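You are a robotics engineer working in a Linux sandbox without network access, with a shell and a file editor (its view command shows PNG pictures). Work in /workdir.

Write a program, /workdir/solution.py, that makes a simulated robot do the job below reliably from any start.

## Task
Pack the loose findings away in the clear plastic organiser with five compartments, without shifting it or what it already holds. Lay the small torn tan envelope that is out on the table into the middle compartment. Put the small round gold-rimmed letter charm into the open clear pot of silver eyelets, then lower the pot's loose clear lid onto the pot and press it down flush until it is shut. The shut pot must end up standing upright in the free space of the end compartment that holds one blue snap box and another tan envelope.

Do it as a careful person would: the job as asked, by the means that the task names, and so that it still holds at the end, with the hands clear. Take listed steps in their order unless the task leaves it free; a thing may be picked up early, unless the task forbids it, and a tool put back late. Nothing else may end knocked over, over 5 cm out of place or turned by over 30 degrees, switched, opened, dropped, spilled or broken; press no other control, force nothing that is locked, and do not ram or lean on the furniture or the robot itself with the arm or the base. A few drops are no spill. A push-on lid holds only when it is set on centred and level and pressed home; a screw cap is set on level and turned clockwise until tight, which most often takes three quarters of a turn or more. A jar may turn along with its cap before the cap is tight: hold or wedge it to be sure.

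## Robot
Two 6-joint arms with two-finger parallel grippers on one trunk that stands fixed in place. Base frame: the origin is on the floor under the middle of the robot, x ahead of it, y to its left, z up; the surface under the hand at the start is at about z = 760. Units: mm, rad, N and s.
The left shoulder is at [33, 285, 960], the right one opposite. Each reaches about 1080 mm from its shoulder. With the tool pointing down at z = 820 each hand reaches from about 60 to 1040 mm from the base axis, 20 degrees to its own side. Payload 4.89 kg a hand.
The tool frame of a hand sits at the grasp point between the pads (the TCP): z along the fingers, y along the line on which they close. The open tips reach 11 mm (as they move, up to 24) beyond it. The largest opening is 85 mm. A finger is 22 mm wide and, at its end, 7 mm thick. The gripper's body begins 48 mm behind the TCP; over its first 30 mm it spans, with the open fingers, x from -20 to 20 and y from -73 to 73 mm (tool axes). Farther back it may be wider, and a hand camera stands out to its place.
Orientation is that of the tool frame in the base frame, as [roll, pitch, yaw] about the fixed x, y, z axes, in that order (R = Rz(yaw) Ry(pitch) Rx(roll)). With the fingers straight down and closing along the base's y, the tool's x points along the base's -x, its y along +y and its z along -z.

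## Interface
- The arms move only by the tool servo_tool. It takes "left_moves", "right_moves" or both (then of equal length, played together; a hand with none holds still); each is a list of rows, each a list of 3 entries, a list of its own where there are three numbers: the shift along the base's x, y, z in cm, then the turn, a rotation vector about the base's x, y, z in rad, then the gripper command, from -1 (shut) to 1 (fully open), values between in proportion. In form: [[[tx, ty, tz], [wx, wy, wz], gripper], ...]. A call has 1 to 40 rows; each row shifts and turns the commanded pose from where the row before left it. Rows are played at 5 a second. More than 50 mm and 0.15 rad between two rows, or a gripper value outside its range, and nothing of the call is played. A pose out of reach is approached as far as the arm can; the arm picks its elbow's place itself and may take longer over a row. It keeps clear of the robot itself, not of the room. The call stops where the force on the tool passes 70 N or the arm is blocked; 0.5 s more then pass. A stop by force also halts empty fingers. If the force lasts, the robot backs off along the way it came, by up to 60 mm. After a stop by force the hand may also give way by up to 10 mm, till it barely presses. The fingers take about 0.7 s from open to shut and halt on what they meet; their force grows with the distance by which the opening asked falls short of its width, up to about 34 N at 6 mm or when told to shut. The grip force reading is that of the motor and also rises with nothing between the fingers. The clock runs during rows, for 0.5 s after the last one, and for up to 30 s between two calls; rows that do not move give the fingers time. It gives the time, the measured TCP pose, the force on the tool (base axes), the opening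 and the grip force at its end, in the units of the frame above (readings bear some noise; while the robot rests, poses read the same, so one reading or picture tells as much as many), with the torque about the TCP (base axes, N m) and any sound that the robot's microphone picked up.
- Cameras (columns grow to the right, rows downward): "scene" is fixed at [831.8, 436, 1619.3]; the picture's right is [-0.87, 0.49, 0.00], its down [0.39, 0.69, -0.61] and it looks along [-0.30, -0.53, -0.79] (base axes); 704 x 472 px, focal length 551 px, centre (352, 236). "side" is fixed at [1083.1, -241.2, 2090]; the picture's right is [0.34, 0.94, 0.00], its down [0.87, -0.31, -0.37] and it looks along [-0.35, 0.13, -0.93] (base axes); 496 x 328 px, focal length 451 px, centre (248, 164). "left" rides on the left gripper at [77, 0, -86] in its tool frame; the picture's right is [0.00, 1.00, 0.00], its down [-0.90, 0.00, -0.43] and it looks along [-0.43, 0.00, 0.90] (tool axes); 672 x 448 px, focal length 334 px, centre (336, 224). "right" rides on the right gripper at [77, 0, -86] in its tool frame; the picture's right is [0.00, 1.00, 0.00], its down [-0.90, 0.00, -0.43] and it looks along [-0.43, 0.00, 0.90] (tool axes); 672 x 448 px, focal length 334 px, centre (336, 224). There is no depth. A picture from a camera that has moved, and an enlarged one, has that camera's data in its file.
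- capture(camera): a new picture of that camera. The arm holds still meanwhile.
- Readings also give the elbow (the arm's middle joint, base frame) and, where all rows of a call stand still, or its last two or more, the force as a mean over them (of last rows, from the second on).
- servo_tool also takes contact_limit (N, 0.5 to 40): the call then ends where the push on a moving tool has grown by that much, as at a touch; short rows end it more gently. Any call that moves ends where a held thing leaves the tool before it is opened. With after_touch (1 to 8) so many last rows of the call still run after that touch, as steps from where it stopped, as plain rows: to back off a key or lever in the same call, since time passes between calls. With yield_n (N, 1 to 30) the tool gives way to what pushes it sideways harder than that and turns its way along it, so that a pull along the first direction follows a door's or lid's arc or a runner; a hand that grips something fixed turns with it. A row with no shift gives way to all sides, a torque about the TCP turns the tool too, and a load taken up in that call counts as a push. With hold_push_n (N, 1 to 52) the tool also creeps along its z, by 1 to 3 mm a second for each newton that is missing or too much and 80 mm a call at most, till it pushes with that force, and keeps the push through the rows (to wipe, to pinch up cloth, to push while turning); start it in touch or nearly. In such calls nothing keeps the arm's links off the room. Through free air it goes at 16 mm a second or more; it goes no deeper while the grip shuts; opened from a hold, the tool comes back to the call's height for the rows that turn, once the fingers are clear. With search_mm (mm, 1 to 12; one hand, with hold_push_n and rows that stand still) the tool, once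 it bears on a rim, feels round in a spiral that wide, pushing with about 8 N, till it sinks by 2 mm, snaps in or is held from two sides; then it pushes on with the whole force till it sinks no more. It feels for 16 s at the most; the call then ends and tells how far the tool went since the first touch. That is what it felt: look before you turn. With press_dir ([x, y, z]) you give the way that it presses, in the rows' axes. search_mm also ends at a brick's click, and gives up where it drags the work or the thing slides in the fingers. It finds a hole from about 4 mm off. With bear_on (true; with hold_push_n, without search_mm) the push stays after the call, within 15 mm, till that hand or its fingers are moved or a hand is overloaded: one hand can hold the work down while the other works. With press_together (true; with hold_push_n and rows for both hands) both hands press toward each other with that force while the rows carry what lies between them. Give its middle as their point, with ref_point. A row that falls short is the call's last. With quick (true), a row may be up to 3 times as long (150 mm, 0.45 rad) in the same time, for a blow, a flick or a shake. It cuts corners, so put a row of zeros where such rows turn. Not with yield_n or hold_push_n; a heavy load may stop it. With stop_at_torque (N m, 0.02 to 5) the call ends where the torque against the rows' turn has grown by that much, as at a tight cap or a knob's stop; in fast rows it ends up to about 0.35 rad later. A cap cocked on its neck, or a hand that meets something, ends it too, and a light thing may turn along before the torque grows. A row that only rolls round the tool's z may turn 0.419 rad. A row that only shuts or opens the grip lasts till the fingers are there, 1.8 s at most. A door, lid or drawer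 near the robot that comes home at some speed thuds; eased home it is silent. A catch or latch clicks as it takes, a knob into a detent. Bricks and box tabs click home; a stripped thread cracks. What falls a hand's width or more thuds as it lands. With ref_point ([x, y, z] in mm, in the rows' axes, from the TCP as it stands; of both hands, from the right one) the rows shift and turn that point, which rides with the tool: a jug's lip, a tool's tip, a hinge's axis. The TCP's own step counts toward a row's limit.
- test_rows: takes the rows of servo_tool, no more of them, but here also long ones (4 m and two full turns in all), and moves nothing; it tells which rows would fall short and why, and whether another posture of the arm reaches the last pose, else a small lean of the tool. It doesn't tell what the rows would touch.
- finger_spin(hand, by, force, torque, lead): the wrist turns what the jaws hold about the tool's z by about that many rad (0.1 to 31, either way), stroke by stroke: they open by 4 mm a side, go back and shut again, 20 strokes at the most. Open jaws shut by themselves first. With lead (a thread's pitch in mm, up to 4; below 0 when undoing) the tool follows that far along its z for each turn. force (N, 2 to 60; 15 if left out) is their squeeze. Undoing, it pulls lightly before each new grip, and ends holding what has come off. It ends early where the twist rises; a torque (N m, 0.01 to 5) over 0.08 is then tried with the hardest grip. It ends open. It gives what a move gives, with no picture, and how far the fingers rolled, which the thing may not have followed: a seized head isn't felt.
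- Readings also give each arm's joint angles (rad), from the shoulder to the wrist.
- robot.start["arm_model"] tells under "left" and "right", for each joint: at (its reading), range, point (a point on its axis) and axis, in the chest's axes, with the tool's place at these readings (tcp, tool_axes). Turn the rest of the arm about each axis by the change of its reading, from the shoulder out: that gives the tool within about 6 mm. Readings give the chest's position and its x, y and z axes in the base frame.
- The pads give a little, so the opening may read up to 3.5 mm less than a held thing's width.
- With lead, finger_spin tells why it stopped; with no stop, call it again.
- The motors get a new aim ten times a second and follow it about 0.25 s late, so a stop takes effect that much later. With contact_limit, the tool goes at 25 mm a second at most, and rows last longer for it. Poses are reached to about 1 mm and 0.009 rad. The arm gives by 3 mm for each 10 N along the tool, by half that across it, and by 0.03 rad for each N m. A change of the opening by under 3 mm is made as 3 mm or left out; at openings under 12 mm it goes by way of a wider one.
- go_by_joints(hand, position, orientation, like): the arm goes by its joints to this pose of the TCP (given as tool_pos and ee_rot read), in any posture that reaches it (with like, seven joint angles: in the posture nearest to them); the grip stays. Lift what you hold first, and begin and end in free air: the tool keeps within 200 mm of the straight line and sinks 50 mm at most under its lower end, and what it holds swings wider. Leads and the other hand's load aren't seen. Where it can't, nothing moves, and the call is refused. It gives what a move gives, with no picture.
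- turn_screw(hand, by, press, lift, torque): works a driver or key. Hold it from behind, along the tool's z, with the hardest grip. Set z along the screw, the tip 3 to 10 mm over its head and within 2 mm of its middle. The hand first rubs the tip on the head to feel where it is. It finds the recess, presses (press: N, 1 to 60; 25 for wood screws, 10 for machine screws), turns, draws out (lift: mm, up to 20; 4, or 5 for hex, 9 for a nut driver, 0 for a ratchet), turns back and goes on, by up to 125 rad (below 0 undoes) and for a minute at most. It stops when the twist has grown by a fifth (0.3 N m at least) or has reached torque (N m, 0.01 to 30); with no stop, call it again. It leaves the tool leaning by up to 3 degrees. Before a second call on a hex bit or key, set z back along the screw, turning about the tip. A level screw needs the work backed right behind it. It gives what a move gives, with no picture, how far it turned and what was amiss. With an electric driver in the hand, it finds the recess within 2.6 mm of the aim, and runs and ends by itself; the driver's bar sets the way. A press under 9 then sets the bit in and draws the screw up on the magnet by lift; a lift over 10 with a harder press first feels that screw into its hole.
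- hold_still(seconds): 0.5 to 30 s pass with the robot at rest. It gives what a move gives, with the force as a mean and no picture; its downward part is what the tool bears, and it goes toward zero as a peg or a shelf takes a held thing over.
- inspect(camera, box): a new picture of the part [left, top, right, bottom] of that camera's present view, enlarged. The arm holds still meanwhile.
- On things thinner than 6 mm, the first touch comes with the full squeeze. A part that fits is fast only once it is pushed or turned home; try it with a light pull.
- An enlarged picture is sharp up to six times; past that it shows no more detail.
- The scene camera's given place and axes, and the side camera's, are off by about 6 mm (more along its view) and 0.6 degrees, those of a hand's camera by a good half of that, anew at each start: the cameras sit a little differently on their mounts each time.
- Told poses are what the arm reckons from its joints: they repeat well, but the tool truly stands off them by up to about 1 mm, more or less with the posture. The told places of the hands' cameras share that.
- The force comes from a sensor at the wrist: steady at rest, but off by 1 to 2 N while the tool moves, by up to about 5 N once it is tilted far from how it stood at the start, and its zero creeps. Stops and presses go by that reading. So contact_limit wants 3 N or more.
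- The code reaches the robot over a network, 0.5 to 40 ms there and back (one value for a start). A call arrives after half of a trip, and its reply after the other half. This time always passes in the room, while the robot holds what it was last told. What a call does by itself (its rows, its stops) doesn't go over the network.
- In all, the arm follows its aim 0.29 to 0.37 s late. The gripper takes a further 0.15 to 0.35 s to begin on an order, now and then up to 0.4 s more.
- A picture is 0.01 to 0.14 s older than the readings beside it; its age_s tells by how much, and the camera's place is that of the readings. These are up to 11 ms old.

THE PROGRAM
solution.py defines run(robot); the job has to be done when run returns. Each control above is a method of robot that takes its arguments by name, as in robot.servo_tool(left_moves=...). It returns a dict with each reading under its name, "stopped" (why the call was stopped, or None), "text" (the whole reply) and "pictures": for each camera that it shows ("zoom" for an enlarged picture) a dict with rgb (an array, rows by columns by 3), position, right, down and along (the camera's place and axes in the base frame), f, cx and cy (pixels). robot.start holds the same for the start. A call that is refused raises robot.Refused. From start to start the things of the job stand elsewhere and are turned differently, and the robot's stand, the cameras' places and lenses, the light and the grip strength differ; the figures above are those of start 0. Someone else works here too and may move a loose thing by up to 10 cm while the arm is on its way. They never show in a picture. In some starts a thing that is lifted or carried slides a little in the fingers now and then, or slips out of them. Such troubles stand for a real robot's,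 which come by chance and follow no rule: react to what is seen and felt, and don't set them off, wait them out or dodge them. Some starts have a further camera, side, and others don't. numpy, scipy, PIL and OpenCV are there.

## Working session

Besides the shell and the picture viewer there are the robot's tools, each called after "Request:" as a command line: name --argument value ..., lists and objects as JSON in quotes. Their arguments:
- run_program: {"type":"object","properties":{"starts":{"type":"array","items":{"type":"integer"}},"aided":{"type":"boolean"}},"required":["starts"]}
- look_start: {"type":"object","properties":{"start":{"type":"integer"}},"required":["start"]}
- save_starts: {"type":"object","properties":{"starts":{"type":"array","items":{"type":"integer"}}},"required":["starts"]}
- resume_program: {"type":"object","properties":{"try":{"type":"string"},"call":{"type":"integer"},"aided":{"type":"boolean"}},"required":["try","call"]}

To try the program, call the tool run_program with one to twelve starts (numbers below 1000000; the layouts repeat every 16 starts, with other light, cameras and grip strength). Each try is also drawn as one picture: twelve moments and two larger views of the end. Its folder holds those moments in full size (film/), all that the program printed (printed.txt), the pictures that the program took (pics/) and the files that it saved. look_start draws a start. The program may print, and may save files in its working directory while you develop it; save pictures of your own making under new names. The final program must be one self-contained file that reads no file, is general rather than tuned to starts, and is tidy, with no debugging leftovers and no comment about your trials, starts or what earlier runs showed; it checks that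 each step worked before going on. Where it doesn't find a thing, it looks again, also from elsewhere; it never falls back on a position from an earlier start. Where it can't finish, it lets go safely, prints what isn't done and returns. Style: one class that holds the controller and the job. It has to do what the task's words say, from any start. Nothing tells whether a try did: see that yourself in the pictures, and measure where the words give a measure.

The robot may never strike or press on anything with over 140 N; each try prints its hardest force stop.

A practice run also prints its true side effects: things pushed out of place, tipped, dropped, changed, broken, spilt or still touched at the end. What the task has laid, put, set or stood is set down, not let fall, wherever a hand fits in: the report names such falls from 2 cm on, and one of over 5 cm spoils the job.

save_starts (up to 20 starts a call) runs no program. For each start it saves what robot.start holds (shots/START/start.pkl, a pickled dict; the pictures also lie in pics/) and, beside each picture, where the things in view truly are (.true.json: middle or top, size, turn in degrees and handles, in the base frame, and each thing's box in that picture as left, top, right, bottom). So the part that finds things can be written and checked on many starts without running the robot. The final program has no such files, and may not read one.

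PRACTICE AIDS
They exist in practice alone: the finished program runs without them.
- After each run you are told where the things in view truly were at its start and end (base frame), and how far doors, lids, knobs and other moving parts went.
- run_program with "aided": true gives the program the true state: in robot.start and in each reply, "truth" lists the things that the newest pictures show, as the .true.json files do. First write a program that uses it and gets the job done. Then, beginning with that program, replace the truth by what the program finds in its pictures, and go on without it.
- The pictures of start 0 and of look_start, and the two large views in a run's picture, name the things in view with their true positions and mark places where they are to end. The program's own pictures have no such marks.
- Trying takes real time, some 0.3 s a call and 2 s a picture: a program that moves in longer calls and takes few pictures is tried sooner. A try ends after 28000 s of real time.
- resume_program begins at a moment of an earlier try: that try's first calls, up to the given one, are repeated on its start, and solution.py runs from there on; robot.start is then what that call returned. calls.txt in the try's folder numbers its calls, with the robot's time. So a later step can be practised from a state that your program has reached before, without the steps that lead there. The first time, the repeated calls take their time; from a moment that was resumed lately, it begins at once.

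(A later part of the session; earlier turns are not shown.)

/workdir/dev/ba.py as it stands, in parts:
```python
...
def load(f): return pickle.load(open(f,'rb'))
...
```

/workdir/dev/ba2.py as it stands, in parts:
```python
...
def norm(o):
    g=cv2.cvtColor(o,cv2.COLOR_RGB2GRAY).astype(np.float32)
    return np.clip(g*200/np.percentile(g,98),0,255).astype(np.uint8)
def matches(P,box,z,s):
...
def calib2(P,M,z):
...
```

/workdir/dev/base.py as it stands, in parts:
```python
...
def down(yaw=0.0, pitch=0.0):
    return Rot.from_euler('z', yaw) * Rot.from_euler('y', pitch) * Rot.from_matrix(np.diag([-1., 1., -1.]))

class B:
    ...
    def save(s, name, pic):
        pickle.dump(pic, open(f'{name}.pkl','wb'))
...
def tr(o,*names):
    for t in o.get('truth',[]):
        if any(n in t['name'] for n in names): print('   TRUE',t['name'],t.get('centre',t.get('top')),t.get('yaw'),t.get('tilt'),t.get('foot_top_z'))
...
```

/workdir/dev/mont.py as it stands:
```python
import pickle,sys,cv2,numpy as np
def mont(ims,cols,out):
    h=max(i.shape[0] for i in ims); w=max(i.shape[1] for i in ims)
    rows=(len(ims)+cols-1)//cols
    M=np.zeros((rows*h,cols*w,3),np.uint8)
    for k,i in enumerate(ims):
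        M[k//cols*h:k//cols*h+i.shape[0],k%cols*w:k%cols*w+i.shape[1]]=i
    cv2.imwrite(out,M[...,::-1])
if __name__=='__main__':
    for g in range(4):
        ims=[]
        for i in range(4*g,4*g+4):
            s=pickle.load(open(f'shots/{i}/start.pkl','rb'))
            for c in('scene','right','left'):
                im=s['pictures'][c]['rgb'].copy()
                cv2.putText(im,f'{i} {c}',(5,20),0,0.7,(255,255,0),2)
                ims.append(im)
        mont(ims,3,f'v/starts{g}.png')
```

View /workdir/v/a.png

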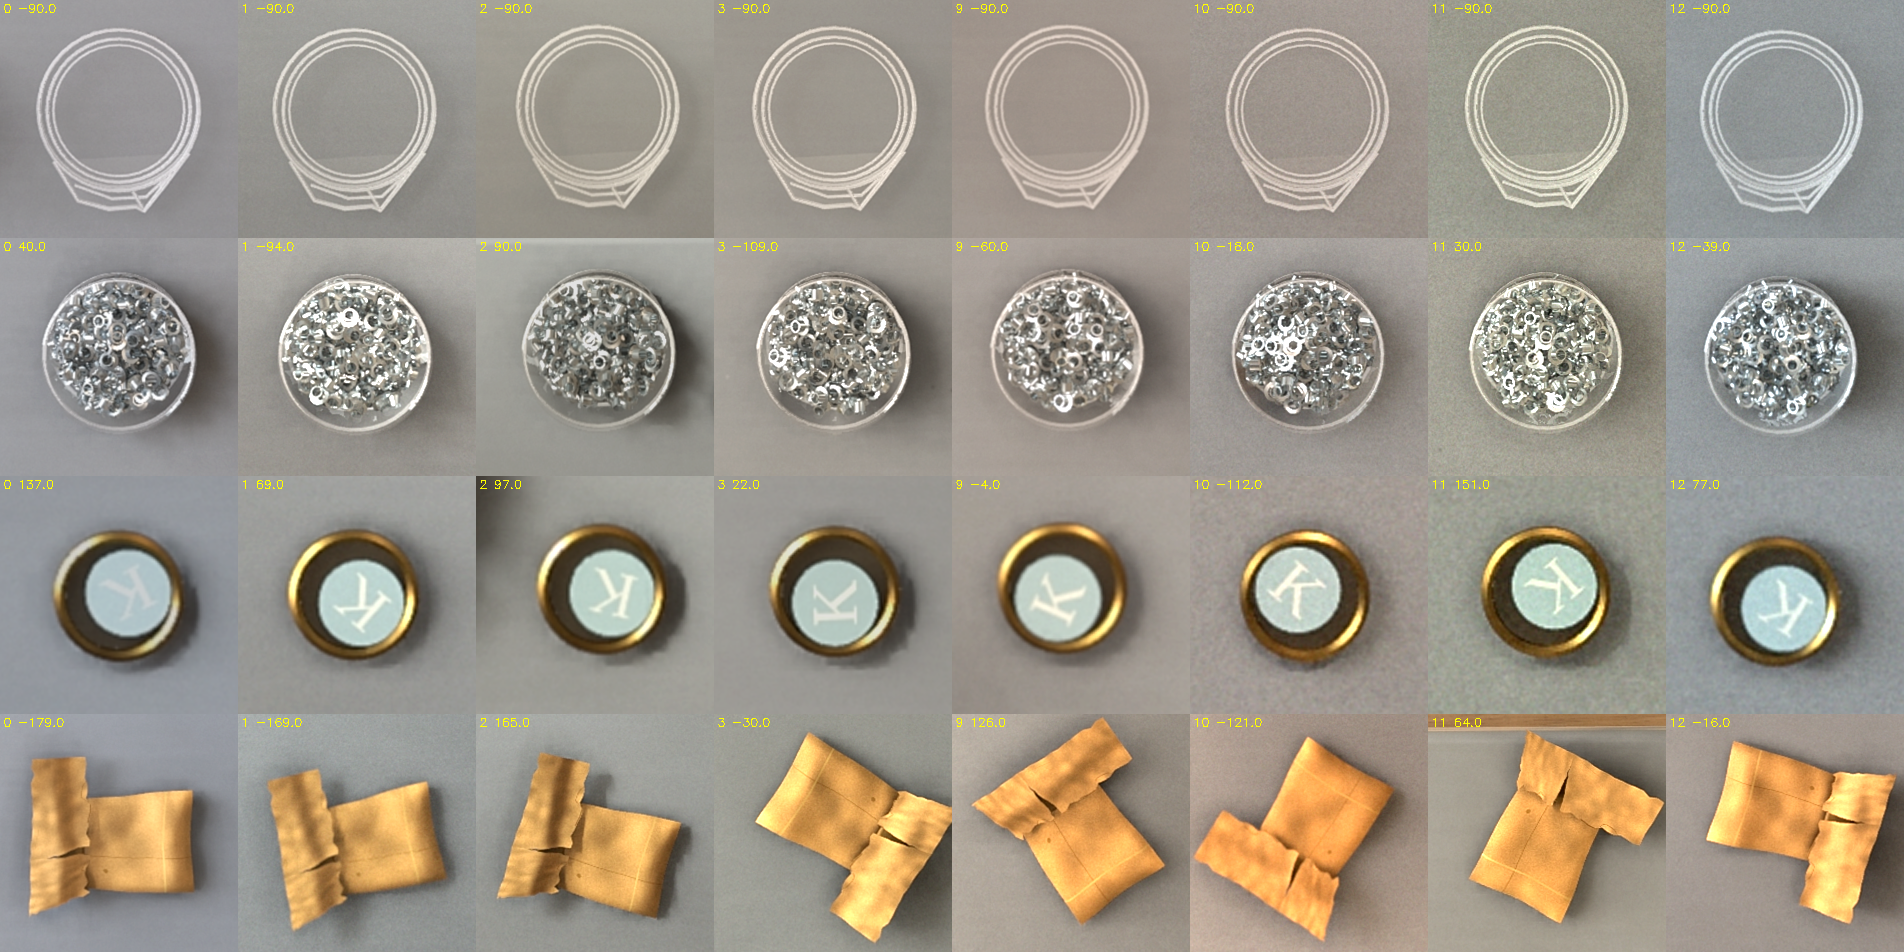

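```bash
cd /workdir; cat > dev/vis.py <<'E'
import math, numpy as np, cv2
from scipy import ndimage
from scipy.optimize import least_squares, minimize
from scipy.spatial.transform import Rotation

def corrected(pic, mount=np.zeros(6)):
    u,_,v=np.linalg.svd(np.stack([pic['right'],pic['down'],pic['along']],1)); A=u@v
    return dict(pic,origin=pic['position']+A@mount[:3],axes=A@Rotation.from_rotvec(mount[3:]).as_matrix())
def project(pic,points):
    q=(np.asarray(points,float)-pic['origin'])@pic['axes']
    return q[...,:2]/np.maximum(q[...,2:],1)*pic['f']+[pic['cx']-.5,pic['cy']-.5]
def on_plane(pic,px,z):
    r=np.c_[(px-[pic['cx']-.5,pic['cy']-.5])/pic['f'],np.ones(len(px))]@pic['axes'].T
    return (pic['origin']+r*((z-pic['origin'][2])/r[:,2:]))[:,:2]
def spin(a): return np.array([[math.cos(a),-math.sin(a)],[math.sin(a),math.cos(a)]])
def plan(pic,centre,half,z,scale=1.,yaw=0.):
    hx,hy=np.broadcast_to(half,2)
    g=np.stack(np.meshgrid(np.arange(-hx,hx+1e-6,1/scale),np.arange(-hy,hy+1e-6,1/scale),indexing='ij'),-1)
    xy=g@spin(yaw).T+centre[:2]
    uv=project(pic,np.dstack([xy,np.full(xy.shape[:2],z)])).astype(np.float32)
    rgb=pic['rgb'].astype(np.float32)
    fine=pic['f']/np.linalg.norm(np.r_[centre[:2],z]-pic['origin'])/scale
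    if fine>1.2: rgb=cv2.GaussianBlur(rgb,(0,0),0.4*fine)
    img=cv2.remap(rgb,uv,None,cv2.INTER_LINEAR,borderMode=cv2.BORDER_REPLICATE)
    seen=((uv>=0)&(uv<=np.array(rgb.shape[1::-1])-1)).all(-1)
    return img,xy,seen
def balanced(img,seen):
    px=img[seen][::7]+4
    sat=np.ptp(px,axis=1)/px.max(1)
    return (img+4)/np.median(px[sat<=np.median(sat)],axis=0)
def warmth(n): return (n[...,0]-n[...,2])/(n[...,0]+n[...,2])
def sectors(m,r0,r1,count=8):
    k=int(r1)+1; y,x=np.mgrid[-k:k+1,-k:k+1]; r=np.hypot(x,y)
    part=((np.arctan2(y,x)/(2*np.pi)+.5)*count).astype(int)%count
    ks=[((r>=r0)&(r<=r1)&(part==i)).astype(np.float32) for i in range(count)]
    return np.stack([cv2.filter2D(m.astype(np.float32),-1,q/q.sum()) for q in ks])
def likeness(kind,n):
    warm=warmth(n); grey=np.log(n.mean(-1))
    if kind=='envelope':
        tan=np.clip((warm-.12)/.15,0,1)*(n[...,1]>.5*n[...,0])
        return sectors(tan,0,15).min(0)-np.sort(sectors(tan,31,36),0)[-3]-.5*sectors(tan,31,36,1)[0]
    if kind=='charm':
        ring=np.sort(sectors(np.clip(warm,-.05,.3),6.5,9.5)-sectors(np.clip(warm,0,.3),12.5,16),0)[1]
        return 5*(ring-.4*sectors(np.clip(warm,0,.3),0,3,1)[0])
    if kind=='lid':
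        inner,outer=sectors(grey,9,16),sectors(grey,27,31)
        ring=np.sort(sectors(grey,19.5,24)-np.maximum(inner,outer),0)[1]
        return 10*(ring-sectors(abs(grey-cv2.GaussianBlur(grey,(0,0),2)),0,14,1)[0])
    if kind=='pot':
        rough=np.minimum(abs(grey-cv2.GaussianBlur(grey,(0,0),2)),.15)
        chroma=np.ptp(n,axis=-1)/n.max(-1)
        return 15*(sectors(rough,5,16).min(0)-np.sort(sectors(rough,27,33),0)[-3])-3*np.sort(sectors(np.maximum(chroma-.12,0),0,18),0)[4]
E
cat > dev/t4.py <<'E'
import sys,pickle,json,glob,time; sys.path.insert(0,'dev')
from vis import *
np.set_printoptions(suppress=True,precision=2,linewidth=200)
K={'envelope':('torn envelope',765),'charm':('letter charm',763),'lid':('eyelet pot lid',763),'pot':('eyelet pot',771)}
for i in range(16):
    s=pickle.load(open(f'shots/{i}/start.pkl','rb')); T={}
    for f in glob.glob(f'shots/{i}/pics/*.true.json'):
        for t in json.load(open(f))['things']: T[t['name']]=t
    O=np.array(T['organiser fifth bay']['top'][:2]); T.setdefault('eyelet pot lid',{'centre':[*(O+[-195,29]),762]})
    line=f'{i:2d} '
    for k,(name,z) in K.items():
      c=np.array(T[name]['centre'][:2]); tr=[];fa=[]
      for h in('left','right'):
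        p=corrected(s['pictures'][h]); img,xy,seen=plan(p,np.r_[650,p['origin'][1]],(280,400),z)
        uv=project(p,np.dstack([xy,xy[...,0]*0+z])); seen&=uv[...,1]<262
        r=likeness(k,balanced(img,seen)); ok=cv2.erode(seen.astype(np.uint8),np.ones((31,31)))>0
        d=xy-O; ok&=~((abs(d[...,0]-60)<150)&(abs(d[...,1]-108)<145))
        near=np.linalg.norm(xy-c,axis=-1)<14
        if ok[near].mean()>.8: tr.append(r[near].max())
        far=ok&(np.linalg.norm(xy-c,axis=-1)>30); j=np.argmax(np.where(far,r,-9)); fa.append((r.flat[j],d.reshape(-1,2)[j]))
      f=max(fa,key=lambda a:a[0])
      line+=f' | {k[:3]} '+' '.join(f'{t:.2f}' for t in tr).ljust(9)+f' F{f[0]:5.2f} {f[1][0]:4.0f},{f[1][1]:4.0f}'
    print(line)
E
time python3 dev/t4.py
```

```text
 0  | env 0.96      F 0.00 -238,-627 | cha 0.12      F 0.03 -242,-622 | lid 0.99 1.90 F-0.01 -155, 392 | pot 0.95 1.14 F 0.50 -189,-351
 1  | env 0.95      F 0.05 -226,-642 | cha 0.22      F 0.03 -243,-629 | lid 1.22 1.64 F-0.05 -347,-655 | pot 0.54 0.81 F 0.69 -343,-338
 2  | env 0.90      F 0.08  -61, 567 | cha           F 0.08 -238,-630 | lid 0.70      F-0.03  -49,-620 | pot           F 0.43  -84,-661
 3  | env 0.92      F 0.13  -59, 577 | cha 0.28      F 0.06 -212,-623 | lid 0.82 1.93 F-0.01 -249,-459 | pot 1.22      F 0.66 -209,-272
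 4  | env 0.95      F 0.08 -139,-102 | cha 0.28 0.73 F 0.02  -54,-559 | lid 1.57      F-0.02 -138,-241 | pot           F 0.75 -143,-102
 5  | env 0.95      F 0.03 -225,-644 | cha 0.45      F 0.11  -83,-716 | lid 1.24      F-0.03 -206,-395 | pot 0.70 1.09 F 0.62 -313, -98
 6  | env 0.92 0.91 F 0.09 -378,-675 | cha 0.20 0.26 F 0.07 -238,-630 | lid 1.08 1.57 F-0.02 -140,-358 | pot 1.40 1.13 F 0.79 -260,-104
 7  | env 0.91      F 0.16  -61, 567 | cha 0.27      F 0.06 -235,-620 | lid 1.00 1.51 F-0.03 -342,-491 | pot 0.88      F 0.52 -167,-268
 8  | env 0.93      F 0.00 -326,  92 | cha           F 0.05 -326, -11 | lid 1.07 1.60 F-0.03 -241, 216 | pot 0.90      F 0.22 -176,  35
 9  | env           F 0.14  -64, 576 | cha 0.13      F 0.03 -202,-618 | lid 1.03      F-0.01  -56, -80 | pot           F 0.52  -82,-667
10  | env 0.96      F 0.05 -220,-642 | cha           F 0.11 -229,-642 | lid 1.15 1.40 F-0.03 -126, -36 | pot 1.36      F 0.31  -79,-638
11  | env 0.81      F 0.05 -108,  -3 | cha 0.34      F 0.01 -153,-210 | lid 1.23 1.62 F-0.03 -344, 318 | pot 1.34      F 0.52 -116,  -4
12  | env 0.93      F 0.48    9, 844 | cha 0.50      F 0.01 -123,  54 | lid 1.94      F-0.04 -160, 715 | pot           F 0.63 -250,  14
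13  | env 0.94      F 0.07  -62, 564 | cha 0.20      F 0.10 -241,-631 | lid 1.19      F-0.01 -191,-435 | pot 1.34      F 0.68 -192,-306
14  | env 0.97      F 0.15  -66, 576 | cha 0.17      F 0.03 -234,-634 | lid 0.49 1.81 F-0.05 -233,-556 | pot 1.45      F 0.66 -176,-168
15  | env 0.93 0.90 F 0.49  -62, 584 | cha 0.38      F 0.01 -122,-414 | lid 1.23 1.25 F-0.04 -169, 247 | pot           F 0.47 -249,-344/workdir/dev/t4.py:19: RuntimeWarning: Mean of empty slice.
  if ok[near].mean()>.8: tr.append(r[near].max())
numpy/_core/_methods.py:144: RuntimeWarning: invalid value encountered in scalar divide
  ret = ret.dtype.type(ret / rcount)

real	1m49.856s
user	1m40.087s
sys	0m2.751s
```

```bash
cd /workdir; cat > dev/t5.py <<'E'
import sys,pickle,json,glob,time; sys.path.insert(0,'dev')
from vis import *
import ba2
from ba import load
from mont import mont
R='runs/003_start4/'
P=[load(R+n+'.pkl') for n in 'org_top_z b5_top b5_top_z b5_obl b5_obl_z b5_side b5_side_z'.split()]
O=[748,-9]
M=ba2.matches(P,(O[0]-34,O[0]+30,O[1]-32,O[1]+27),783.4,5); d,r,n=ba2.calib2(P,M,783.4); print(d,r,n); np.save('dev/d4.npy',d)
ims=[]
for f,c,z in (('runs/009_start4/down.pkl',(696,-10),818.3),('runs/006_start4/lid_held.pkl',None,None),('runs/009_start4/rel.pkl',(697,-9),791)):
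    p=corrected(load(f),d)
    if c is None:
        C=np.array([[0,1,0],[-.903,0,-.43],[-.43,0,.903]]).T; T=np.stack([p['right'],p['down'],p['along']],1)@np.linalg.inv(C); t=p['position']-T@[77,0,-86]; c=t[:2]; z=t[2]-21.2+5; print(t)
    img,xy,seen=plan(p,np.array(c),32,z,10); ims.append(np.clip(img*1.2,0,255).astype(np.uint8))
mont(ims,3,'v/a.png')
E
python3 dev/t5.py; ls runs/006_start4 runs/003_start4 runs/004_start4| tr '\n' ' '
```

```text
[-0.63403085  0.50322178 -0.53697498  0.00123835 -0.01029545 -0.00341792] 0.2805351925085646 1056
[549.68567253  19.28989812 829.66595882]
runs/003_start4: b5_obl.pkl b5_obl_z.pkl b5_side.pkl b5_side_z.pkl b5_top.pkl b5_top_z.pkl calls.txt charm_obl.pkl charm_obl_z.pkl charm_top.pkl charm_top_z.pkl envelope_obl.pkl envelope_obl_z.pkl envelope_top.pkl envelope_top_z.pkl film film.png lid_obl.pkl lid_obl_z.pkl lid_top.pkl lid_top_z.pkl org_top.pkl org_top_z.pkl pics pot_obl.pkl pot_obl_z.pkl pot_top.pkl pot_top_z.pkl printed.txt solution.py  runs/004_start4: calls.txt f0.pkl film film.png pics printed.txt solution.py v0.pkl v0z.pkl v1.pkl v1z.pkl v2.pkl v2z.pkl v3.pkl v3z.pkl v4.pkl v4z.pkl v5.pkl v5z.pkl v6.pkl v6z.pkl v7.pkl v7z.pkl  runs/006_start4: calls.txt charm_held.pkl charm_in.pkl charm_over.pkl film film.png lid_held.pkl lid_on.pkl lid_over.pkl pics printed.txt shut.pkl solution.py tab.pkl tab2.pkl 
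```

View /workdir/v/a.png

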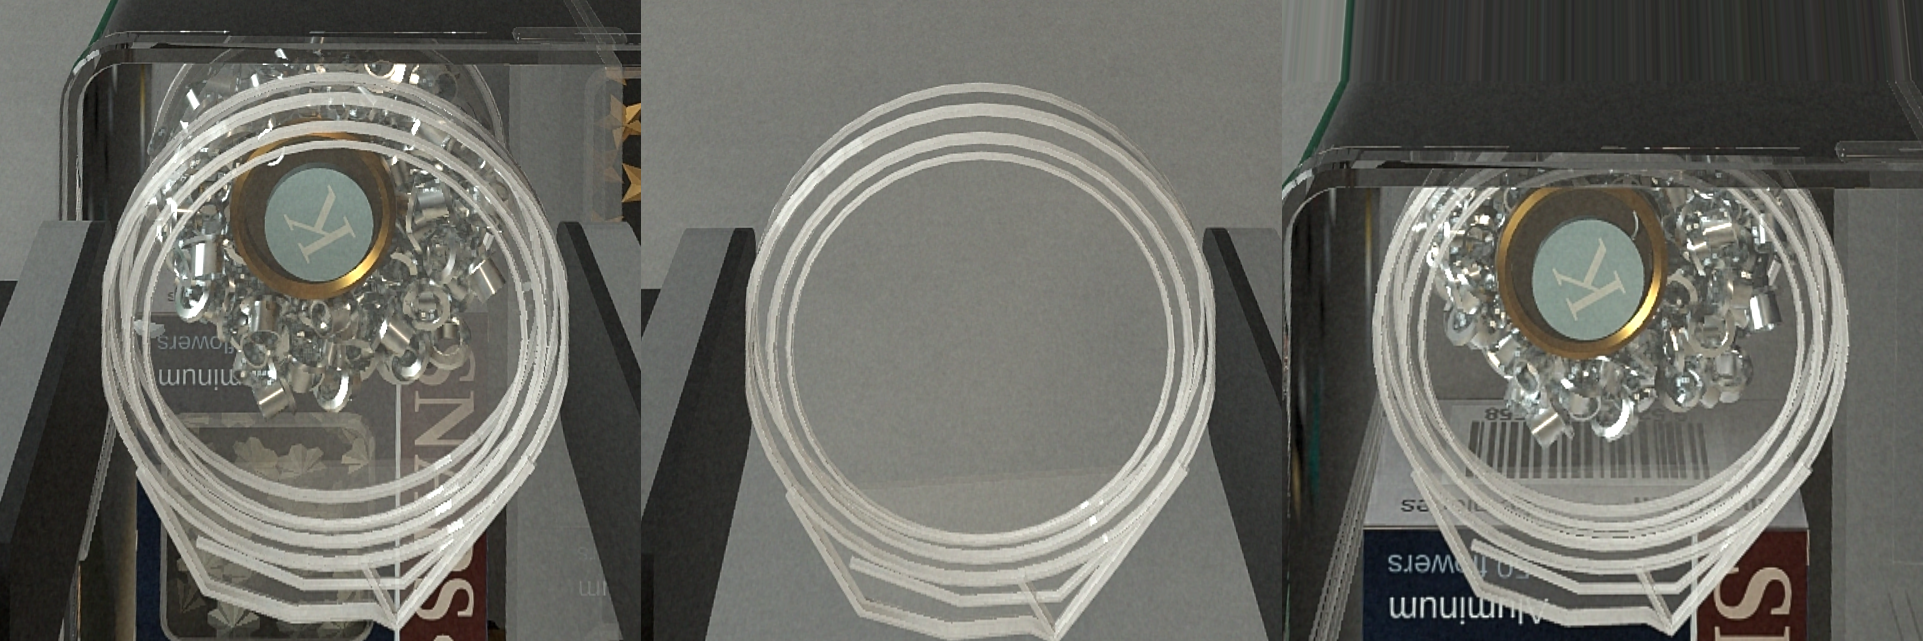

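```bash
cd /workdir; cat >> dev/vis.py <<'E'

LID_RINGS=((19.5,-.4),(21.3,-.4),(23.5,-1.0),(23.5,-4.5))
def sample(img,uv):
    return ndimage.map_coordinates(img,[uv[...,1],uv[...,0]],order=1,mode='nearest')
def ring_fit(pic,rings,guess,reach,free,tilts=(0,),width=.9):
    """pose = x,y,z,slope x,slope y"""
    ang=np.linspace(0,2*np.pi,120,endpoint=False); way=np.c_[np.cos(ang),np.sin(ang),0*ang]
    pts=np.array([[way*(r+o)+[0,0,z] for r,z in rings] for o in(-width,0,width)])
    grey=np.log(pic['rgb'].astype(np.float32).mean(-1)+4)
    per_mm=pic['f']/np.linalg.norm(np.asarray(guess[:3])-pic['origin'])
    def score(p,img,step=1):
        R=Rotation.from_rotvec([p[4],-p[3],0]).as_matrix()
        a,b,c=sample(img,project(pic,pts[:,:,::step]@R.T+p[:3]))
        return np.clip(b-(a+c)/2,-.1,.1).mean()
    soft=cv2.GaussianBlur(grey,(0,0),.35*per_mm); sharp=cv2.GaussianBlur(grey,(0,0),.2*per_mm)
    g=np.arange(-reach,reach+.01,.6); base=np.r_[guess,0,0][:5]
    trials=sorted((base+[x,y,0,t,0] for x in g for y in g for t in tilts),key=lambda p:-score(p,soft,3))
    unit=np.diag([1,1,1,.04,.04])[list(free)]
    best=None
    for p in trials[:6]:
        r=minimize(lambda v:-score(p+v@unit,sharp),np.zeros(len(unit)),method='Nelder-Mead',options=dict(initial_simplex=np.vstack([np.zeros(len(unit)),.5*np.eye(len(unit))]),xatol=.02,fatol=1e-5))
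        if best is None or -r.fun>best[1]: best=(p+r.x@unit,-r.fun)
    return best
E
cat > dev/t6.py <<'E'
import sys,pickle,json,glob,time; sys.path.insert(0,'dev')
from vis import *
from ba import load
np.set_printoptions(suppress=True,precision=3,linewidth=200)
D=[]
for s in (0,1,2,3,9,10,11,12):
    R=f'runs/012_start{s}/'; d=np.load(R+'d.npy'); T=json.load(open(R+'T.json')); O=np.array(T['organiser fifth bay']['top'][:2]); c=O+[-198,29]
    p=corrected(load(R+'lid.pkl'),d); t=time.time(); q,sc=ring_fit(p,LID_RINGS,[*c,765],2,range(3)); D.append((p,q))
    q5,sc5=ring_fit(p,LID_RINGS,q,0,range(5)); print(s,q[:3]-[*c,765],round(sc,3),q5-[*c,765,0,0],round(sc5,3),round(time.time()-t,1))
d=np.load('dev/d4.npy')
for f,g in (('003_start4/lid_obl_z',(550,20,765)),('003_start4/lid_top_z',(550,20,765)),('006_start4/lid_held',(550,19.3,813.5)),('009_start4/above',(696,-10,822)),('009_start4/down',(696,-10,818.3)),('009_start4/rel',(697,-9,791)),('009_start4/end',(697,-9,791))):
    p=corrected(load('runs/'+f+'.pkl'),d); t=time.time(); q,sc=ring_fit(p,LID_RINGS,g,3,range(5),(-.1,-.05,0,.05,.1)); print(f,q,round(sc,3),round(time.time()-t,1))
    if '009' not in f: D.append((p,q))
pickle.dump(D,open('dev/lidD.pkl','wb'))
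E
python3 dev/t6.py
```

```text
0 [ 0.394 -0.233  0.339] 0.085 [ 0.467 -0.262 -0.598  0.041 -0.002] 0.088 0.2
1 [ 0.445 -0.851 -0.072] 0.086 [ 0.483 -0.853 -0.864  0.038 -0.   ] 0.088 0.2
2 [-0.419  0.672 -0.632] 0.084 [-0.353  0.665 -1.335  0.028 -0.005] 0.085 0.2
3 [-0.152  0.264  0.357] 0.087 [-0.093  0.255 -0.452  0.033 -0.003] 0.089 0.2
9 [-0.496 -1.325 -0.138] 0.083 [-0.468 -1.318 -0.562  0.02  -0.003] 0.084 0.2
10 [ 0.398 -0.63   0.055] 0.086 [ 0.436 -0.639 -0.346  0.016 -0.001] 0.086 0.3
11 [-0.37  -0.252 -0.515] 0.087 [-0.334 -0.222 -1.241  0.032 -0.006] 0.089 0.3
12 [ 1.178 -1.188 -1.212] 0.084 [ 1.216 -1.195 -2.118  0.044 -0.005] 0.086 0.3
003_start4/lid_obl_z [552.467  20.7   766.268  -0.007  -0.001] 0.047 0.5
003_start4/lid_top_z [552.692  21.19  762.612  -0.003  -0.02 ] 0.097 0.7
006_start4/lid_held [552.786  21.191 813.239   0.001  -0.009] 0.086 0.5
009_start4/above [698.522  -8.81  820.977  -0.001  -0.004] 0.086 0.8
009_start4/down [698.51   -8.528 817.093  -0.001  -0.007] 0.087 0.5
009_start4/rel [699.719  -8.073 789.617  -0.003  -0.009] 0.063 0.4
009_start4/end [699.915  -8.312 789.517  -0.015  -0.005] 0.076 0.5
```

```bash
cd /workdir; cat > dev/t7.py <<'E'
import sys,pickle,json,glob,time; sys.path.insert(0,'dev')
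from vis import *
from ba import load
from mont import mont
d=np.load('dev/d4.npy'); ims=[]
for f,g in (('006_start4/lid_held',(550,19.3,813.5)),('009_start4/down',(696,-10,818.3))):
    p=corrected(load('runs/'+f+'.pkl'),d); q,sc=ring_fit(p,LID_RINGS,g,3,range(5),(-.1,-.05,0,.05,.1))
    im=cv2.resize(p['rgb'],None,fx=2,fy=2,interpolation=cv2.INTER_CUBIC); a=np.linspace(0,6.283,60)
    R=Rotation.from_rotvec([q[4],-q[3],0]).as_matrix()
    for (r,z),col in zip(LID_RINGS,((255,0,0),(0,200,0),(0,0,255),(255,0,255))):
        for u,v in project(p,np.c_[r*np.cos(a),r*np.sin(a),0*a+z]@R.T+q[:3]): cv2.circle(im,(int(2*u+1),int(2*v+1)),2,col,-1)
    ims.append(im[40:900,280:1180])
mont(ims,2,'v/a.png')
E
python3 dev/t7.py
```

```text
(no output)
```

View /workdir/v/a.png

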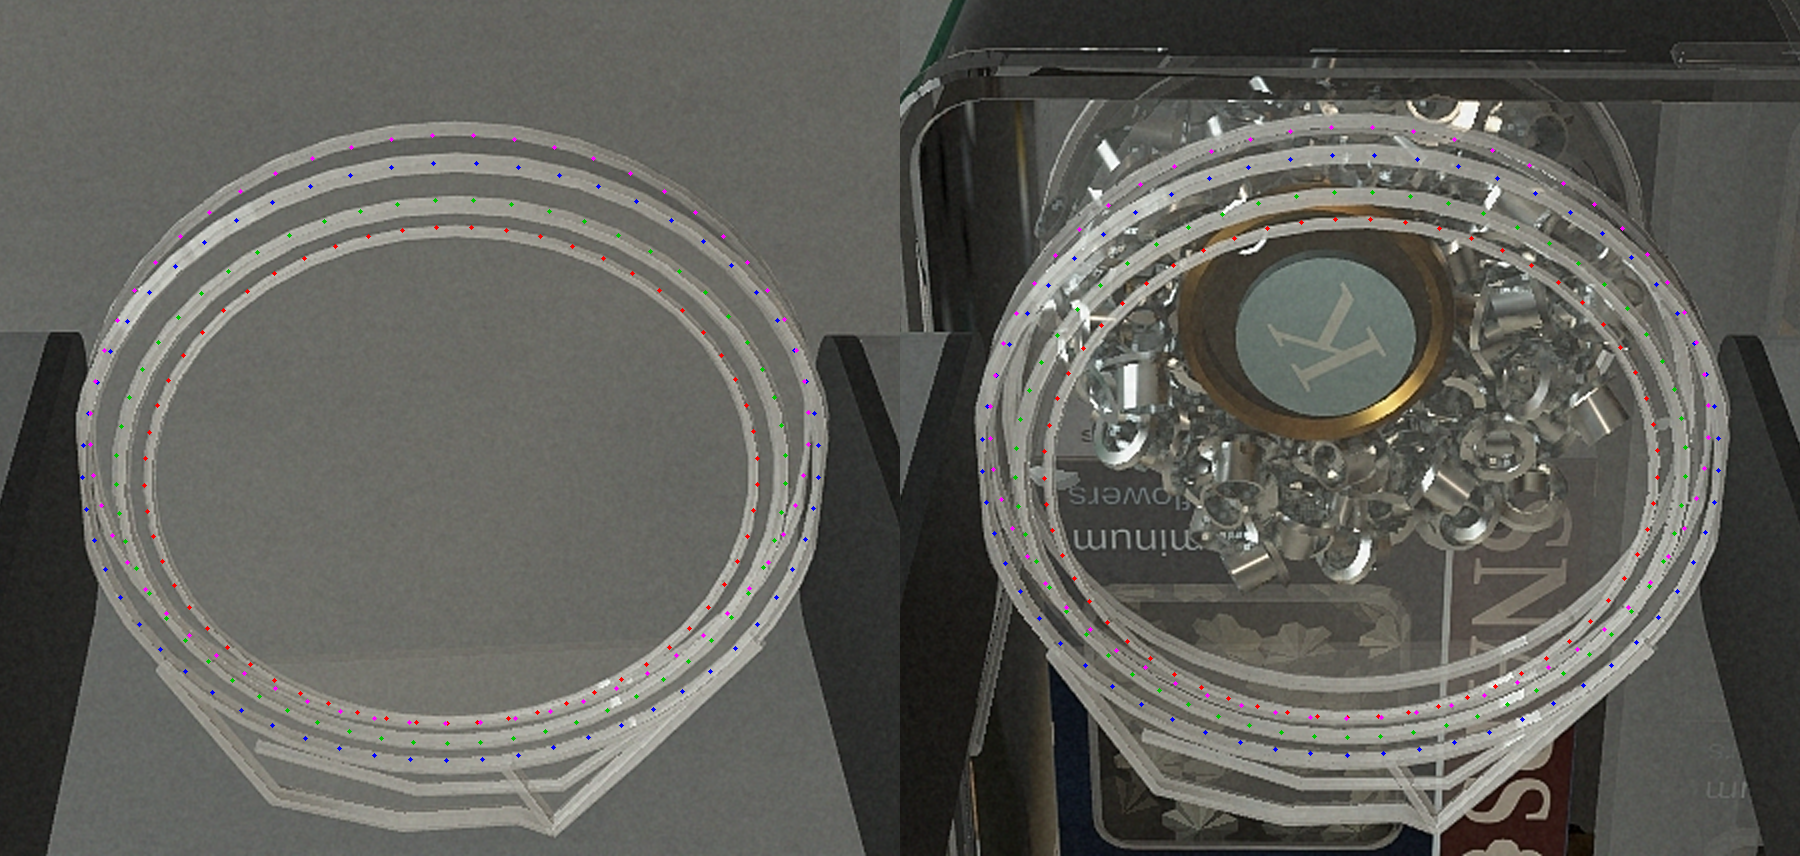

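```bash
cd /workdir; cat > dev/t8.py <<'E'
import sys,pickle,json,glob,time; sys.path.insert(0,'dev')
from vis import *
from ba import load
from mont import mont
import matplotlib; matplotlib.use('Agg')
E
python3 dev/t8.py 2>&1 | tail -1; cat > dev/t8.py <<'E'
import sys,pickle,json,glob,time; sys.path.insert(0,'dev')
from vis import *
from ba import load
from mont import mont
np.set_printoptions(suppress=True,precision=3,linewidth=200)
def rz(p,q,rs,zs,width=.9):
    a=np.linspace(0,2*np.pi,180,endpoint=False); R=Rotation.from_rotvec([q[4],-q[3],0]).as_matrix()
    per=p['f']/np.linalg.norm(q[:3]-p['origin'])
    g=cv2.GaussianBlur(np.log(p['rgb'].astype(np.float32).mean(-1)+4),(0,0),.15*per)
    Z,Rr,A=np.meshgrid(zs,rs,a,indexing='ij')
    f=lambda o: sample(g,project(p,np.stack([(Rr+o)*np.cos(A),(Rr+o)*np.sin(A),Z],-1)@R.T+q[:3]))
    return np.clip(f(0)-(f(-width)+f(width))/2,-.1,.1).mean(-1)
d=np.load('dev/d4.npy'); ims=[]; rs=np.arange(18,25.5,.05); zs=np.arange(2,-9,-.05)
for f,g in (('006_start4/lid_held',(550,19.3,813.5)),('009_start4/above',(696,-10,822)),('009_start4/down',(696,-10,818.3)),('009_start4/end',(697,-9,791))):
    p=corrected(load('runs/'+f+'.pkl'),d); q,sc=ring_fit(p,LID_RINGS,g,3,range(5),(0,))
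    m=rz(p,q,rs,zs); ims.append(cv2.resize(np.clip(m*1270+128,0,255).astype(np.uint8),None,fx=2,fy=2)[...,None].repeat(3,2))
    mx=(m==ndimage.maximum_filter(m,(25,15)))&(m>.045); print(f,[(round(rs[j],2),round(zs[i],2),round(m[i,j],3)) for i,j in zip(*np.nonzero(mx))].__repr__().replace('np.float64','').replace('np.float32',''))
D=pickle.load(open('dev/lidD.pkl','rb'))
m=np.mean([rz(p,np.r_[q[:2],765,0,0],rs,zs) for p,q in D[:8]],0); ims.append(cv2.resize(np.clip(m*1270+128,0,255).astype(np.uint8),None,fx=2,fy=2)[...,None].repeat(3,2))
mx=(m==ndimage.maximum_filter(m,(25,15)))&(m>.045); print([(round(rs[j],2),round(zs[i],2),round(m[i,j],3)) for i,j in zip(*np.nonzero(mx))].__repr__().replace('np.float64','').replace('np.float32',''))
M=[];rs2=np.arange(18,25.5,.05);zs2=np.arange(3,-30,-.15)
for s in (0,1,2,3,9,10,11,12):
    R=f'runs/012_start{s}/'; d=np.load(R+'d.npy'); T=json.load(open(R+'T.json')); c=T['eyelet pot']['centre'][:2]
    p=corrected(load(R+'pot.pkl'),d); q,sc=ring_fit(p,((21.8,0),),[*c,787],4,range(2),width=.9); print(s,q[:2]-c,round(sc,3)); M.append(rz(p,q,rs2,zs2,.7))
ims.append(cv2.resize(np.clip(np.mean(M,0)*2000+128,0,255).astype(np.uint8),None,fx=2,fy=2)[...,None].repeat(3,2))
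m=np.mean(M,0); mx=(m==ndimage.maximum_filter(m,(25,15)))&(m>.02); print([(round(rs2[j],2),round(zs2[i],2),round(m[i,j],3)) for i,j in zip(*np.nonzero(mx))].__repr__().replace('np.float64','').replace('np.float32',''))
mont(ims,6,'v/a.png')
E
python3 dev/t8.py
```

```text
ModuleNotFoundError: No module named 'matplotlib'
006_start4/lid_held [((21.7), (1.6), (0.049)), ((19.8), (1.35), (0.052)), ((20.9), (0.15), (0.1)), ((20.95), (0.15), (0.1)), ((19.1), (0.1), (0.1)), ((19.15), (0.1), (0.1)), ((20.9), (0.1), (0.1)), ((20.95), (0.1), (0.1)), ((21.0), (0.1), (0.1)), ((19.1), (0.05), (0.1)), ((19.15), (0.05), (0.1)), ((20.9), (0.05), (0.1)), ((20.95), (0.05), (0.1)), ((21.0), (0.05), (0.1)), ((21.05), (0.05), (0.1)), ((19.05), (-0.0), (0.1)), ((19.1), (-0.0), (0.1)), ((19.15), (-0.0), (0.1)), ((19.2), (-0.0), (0.1)), ((20.95), (-0.0), (0.1)), ((21.0), (-0.0), (0.1)), ((21.05), (-0.0), (0.1)), ((21.1), (-0.0), (0.1)), ((19.1), (-0.05), (0.1)), ((19.15), (-0.05), (0.1)), ((19.2), (-0.05), (0.1)), ((19.25), (-0.05), (0.1)), ((20.95), (-0.05), (0.1)), ((21.0), (-0.05), (0.1)), ((21.05), (-0.05), (0.1)), ((21.1), (-0.05), (0.1)), ((21.15), (-0.05), (0.1)), ((19.15), (-0.1), (0.1)), ((19.2), (-0.1), (0.1)), ((19.25), (-0.1), (0.1)), ((21.0), (-0.1), (0.1)), ((21.05), (-0.1), (0.1)), ((21.1), (-0.1), (0.1)), ((21.15), (-0.1), (0.1)), ((19.2), (-0.15), (0.1)), ((19.25), (-0.15), (0.1)), ((19.3), (-0.15), (0.1)), ((21.05), (-0.15), (0.1)), ((21.1), (-0.15), (0.1)), ((21.15), (-0.15), (0.1)), ((19.2), (-0.2), (0.1)), ((19.25), (-0.2), (0.1)), ((19.3), (-0.2), (0.1)), ((19.35), (-0.2), (0.1)), ((21.1), (-0.2), (0.1)), ((21.15), (-0.2), (0.1)), ((19.25), (-0.25), (0.1)), ((19.3), (-0.25), (0.1)), ((19.35), (-0.25), (0.1)), ((21.15), (-0.25), (0.1)), ((21.2), (-0.25), (0.1)), ((19.3), (-0.3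), (0.1)), ((19.35), (-0.3), (0.1)), ((19.4), (-0.3), (0.1)), ((21.2), (-0.3), (0.1)), ((19.35), (-0.35), (0.1)), ((19.4), (-0.35), (0.1)), ((19.4), (-0.4), (0.1)), ((19.45), (-0.4), (0.1)), ((19.45), (-0.45), (0.1)), ((23.55), (-0.5), (0.098)), ((20.5), (-2.05), (0.054)), ((23.05), (-2.75), (0.077)), ((23.7), (-5.15), (0.071))]
009_start4/above [((21.75), (1.6), (0.055)), ((19.85), (1.35), (0.058)), ((19.2), (-0.0), (0.1)), ((21.0), (-0.2), (0.1)), ((23.65), (-0.7), (0.1)), ((20.35), (-1.9), (0.057)), ((22.7), (-2.35), (0.07)), ((19.85), (-3.3), (0.057)), ((24.1), (-3.8), (0.051)), ((22.35), (-4.0), (0.056)), ((23.8), (-5.25), (0.071)), ((21.75), (-5.4), (0.056)), ((22.75), (-7.6), (0.078))]
009_start4/down [((21.75), (1.65), (0.054)), ((19.85), (1.4), (0.054)), ((19.25), (-0.2), (0.1)), ((19.3), (-0.2), (0.1)), ((19.25), (-0.25), (0.1)), ((19.3), (-0.25), (0.1)), ((19.25), (-0.3), (0.1)), ((19.3), (-0.3), (0.1)), ((19.35), (-0.3), (0.1)), ((20.95), (-0.3), (0.1)), ((19.25), (-0.35), (0.1)), ((19.3), (-0.35), (0.1)), ((19.35), (-0.35), (0.1)), ((19.4), (-0.35), (0.1)), ((19.3), (-0.4), (0.1)), ((19.35), (-0.4), (0.1)), ((19.4), (-0.4), (0.1)), ((19.3), (-0.45), (0.1)), ((19.35), (-0.45), (0.1)), ((19.35), (-0.5), (0.1)), ((23.6), (-0.55), (0.099)), ((20.4), (-1.95), (0.052)), ((22.7), (-2.3), (0.068)), ((19.85), (-3.3), (0.054)), ((24.1), (-3.75), (0.05)), ((22.2), (-3.85), (0.057)), ((23.7), (-5.05), (0.073)), ((21.45), (-5.8), (0.054)), ((22.75), (-7.6), (0.077))]
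009_start4/end [((19.85), (2.0), (0.048)), ((19.2), (-0.0), (0.092)), ((23.55), (-0.55), (0.076)), ((21.25), (-0.9), (0.085)), ((24.1), (-1.65), (0.078)), ((20.8), (-3.8), (0.046)), ((23.6), (-4.65), (0.07)), ((22.3), (-6.15), (0.047)), ((22.6), (-7.2), (0.048))]
[((19.15), (-0.5), (0.1)), ((19.1), (-0.55), (0.1)), ((19.15), (-0.55), (0.1)), ((19.1), (-0.6), (0.1)), ((19.15), (-0.6), (0.1)), ((20.95), (-0.6), (0.1)), ((19.1), (-0.65), (0.1)), ((19.15), (-0.65), (0.1)), ((19.2), (-0.65), (0.1)), ((20.95), (-0.65), (0.1)), ((19.1), (-0.7), (0.1)), ((19.15), (-0.7), (0.1)), ((19.2), (-0.7), (0.1)), ((20.95), (-0.7), (0.1)), ((19.1), (-0.75), (0.1)), ((19.15), (-0.75), (0.1)), ((19.2), (-0.75), (0.1)), ((20.95), (-0.75), (0.1)), ((21.0), (-0.75), (0.1)), ((19.15), (-0.8), (0.1)), ((19.2), (-0.8), (0.1)), ((20.95), (-0.8), (0.1)), ((21.0), (-0.8), (0.1)), ((19.15), (-0.85), (0.1)), ((19.2), (-0.85), (0.1)), ((19.25), (-0.85), (0.1)), ((21.0), (-0.85), (0.1)), ((19.15), (-0.9), (0.1)), ((19.2), (-0.9), (0.1)), ((19.25), (-0.9), (0.1)), ((21.0), (-0.9), (0.1)), ((21.05), (-0.9), (0.1)), ((19.15), (-0.95), (0.1)), ((19.2), (-0.95), (0.1)), ((19.25), (-0.95), (0.1)), ((21.0), (-0.95), (0.1)), ((21.05), (-0.95), (0.1)), ((23.5), (-0.95), (0.096)), ((19.2), (-1.0), (0.1)), ((19.25), (-1.0), (0.1)), ((19.3), (-1.0), (0.1)), ((21.0), (-1.0), (0.1)), ((21.05), (-1.0), (0.1)), ((19.2), (-1.05), (0.1)), ((19.25), (-1.05), (0.1)), ((19.3), (-1.05), (0.1)), ((21.05), (-1.05), (0.1)), ((21.1), (-1.05), (0.1)), ((19.2), (-1.1), (0.1)), ((19.25), (-1.1), (0.1)), ((19.3), (-1.1), (0.1)), ((21.05), (-1.1), (0.1)), ((21.1), (-1.1), (0.1)), ((19.2), (-1.15), (0.1)), ((19.25), (-1.15), (0.1)), ((19.3), (-1.15), (0.1)), ((21.05), (-1.15), (0.1)), ((21.1), (-1.15), (0.1)), ((19.25), (-1.2), (0.1)),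 ((19.3), (-1.2), (0.1)), ((19.35), (-1.2), (0.1)), ((21.05), (-1.2), (0.1)), ((21.1), (-1.2), (0.1)), ((19.25), (-1.25), (0.1)), ((19.3), (-1.25), (0.1)), ((19.35), (-1.25), (0.1)), ((21.1), (-1.25), (0.1)), ((21.15), (-1.25), (0.1)), ((19.25), (-1.3), (0.1)), ((19.3), (-1.3), (0.1)), ((19.35), (-1.3), (0.1)), ((21.1), (-1.3), (0.1)), ((21.15), (-1.3), (0.1)), ((19.25), (-1.35), (0.1)), ((19.3), (-1.35), (0.1)), ((19.35), (-1.35), (0.1)), ((21.1), (-1.35), (0.1)), ((21.15), (-1.35), (0.1)), ((19.3), (-1.4), (0.1)), ((19.35), (-1.4), (0.1)), ((19.4), (-1.4), (0.1)), ((21.15), (-1.4), (0.1)), ((21.2), (-1.4), (0.1)), ((19.3), (-1.45), (0.1)), ((19.35), (-1.45), (0.1)), ((19.4), (-1.45), (0.1)), ((21.15), (-1.45), (0.1)), ((21.2), (-1.45), (0.1)), ((19.3), (-1.5), (0.1)), ((19.35), (-1.5), (0.1)), ((21.15), (-1.5), (0.1)), ((21.2), (-1.5), (0.1)), ((19.35), (-1.55), (0.1)), ((21.15), (-1.55), (0.1)), ((21.2), (-1.55), (0.1)), ((21.25), (-1.55), (0.1)), ((19.35), (-1.6), (0.1)), ((21.2), (-1.6), (0.1)), ((21.25), (-1.6), (0.1)), ((19.35), (-1.65), (0.1)), ((21.2), (-1.65), (0.1)), ((21.25), (-1.65), (0.1)), ((19.35), (-1.7), (0.1)), ((21.2), (-1.7), (0.1)), ((21.25), (-1.7), (0.1)), ((21.2), (-1.75), (0.1)), ((21.25), (-1.75), (0.1)), ((20.85), (-7.35), (0.052))]
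0 [-0.825 -0.296] 0.099
1 [-0.539 -0.714] 0.099
2 [-1.6  0.8] 0.1
3 [-1.062 -0.081] 0.1
9 [-1.525 -1.087] 0.1
10 [-0.913 -0.432] 0.1
11 [-0.656 -0.463] 0.1
12 [ 0.455 -1.455] 0.098
[((21.85), (-0.3), (0.098)), ((23.05), (-5.25), (0.037)), ((24.7), (-10.2), (0.021)), ((20.7), (-15.3), (0.021)), ((22.15), (-21.3), (0.046))]
```

View /workdir/v/a.png

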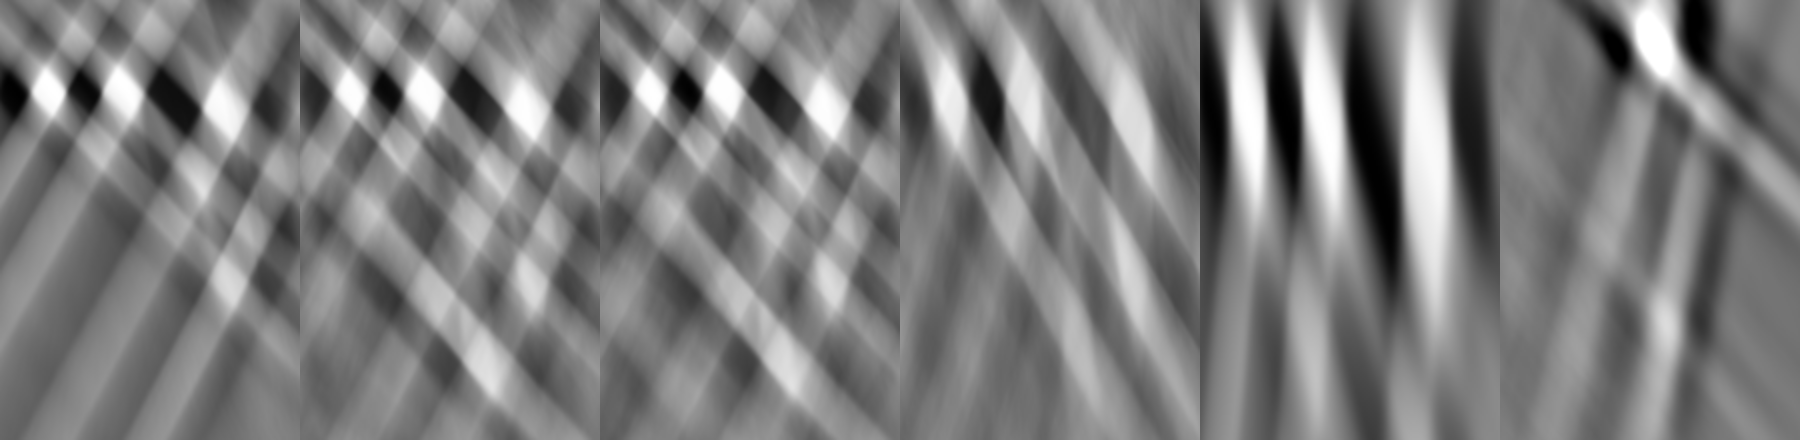

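```bash
cd /workdir
cat > dev/t9.py <<'E'
import sys,pickle,json,glob,time; sys.path.insert(0,'dev')
from vis import *
from ba import load
from mont import mont
ims=[]
for n,z,c,h,sc in (('bay5',783.4,(0,-2),(40,40),5.8),('bay5',812.4,(-78,0),(8,40),5.8),('rel5',812.4,(-78,0),(8,40),5.8),('cal0',812.4,(-78,0),(8,40),5.8),('cal3',812.4,(-78,0),(8,40),5.8)):
  row=[]
  for s in (0,1,3,10):
    R=f'runs/012_start{s}/'; d=np.load(R+'d.npy'); T=json.load(open(R+'T.json')); O=np.array(T['organiser fifth bay']['top'][:2])
    img,xy,seen=plan(corrected(load(R+n+'.pkl'),d),O+c,h,z,sc); o=np.clip(img*(200/np.percentile(img,97)),0,255).astype(np.uint8)
    if z>800:
        for x in(-77,-79.5): r=int((x-c[0]+h[0])*sc); o[r,:12]=(255,0,0)
    o[-2:]=255; row.append(o)
  ims.append(np.hstack(row))
cv2.imwrite('v/a.png',np.vstack(ims)[...,::-1])
E
python3 dev/t9.py
```

```text
(no output)
```

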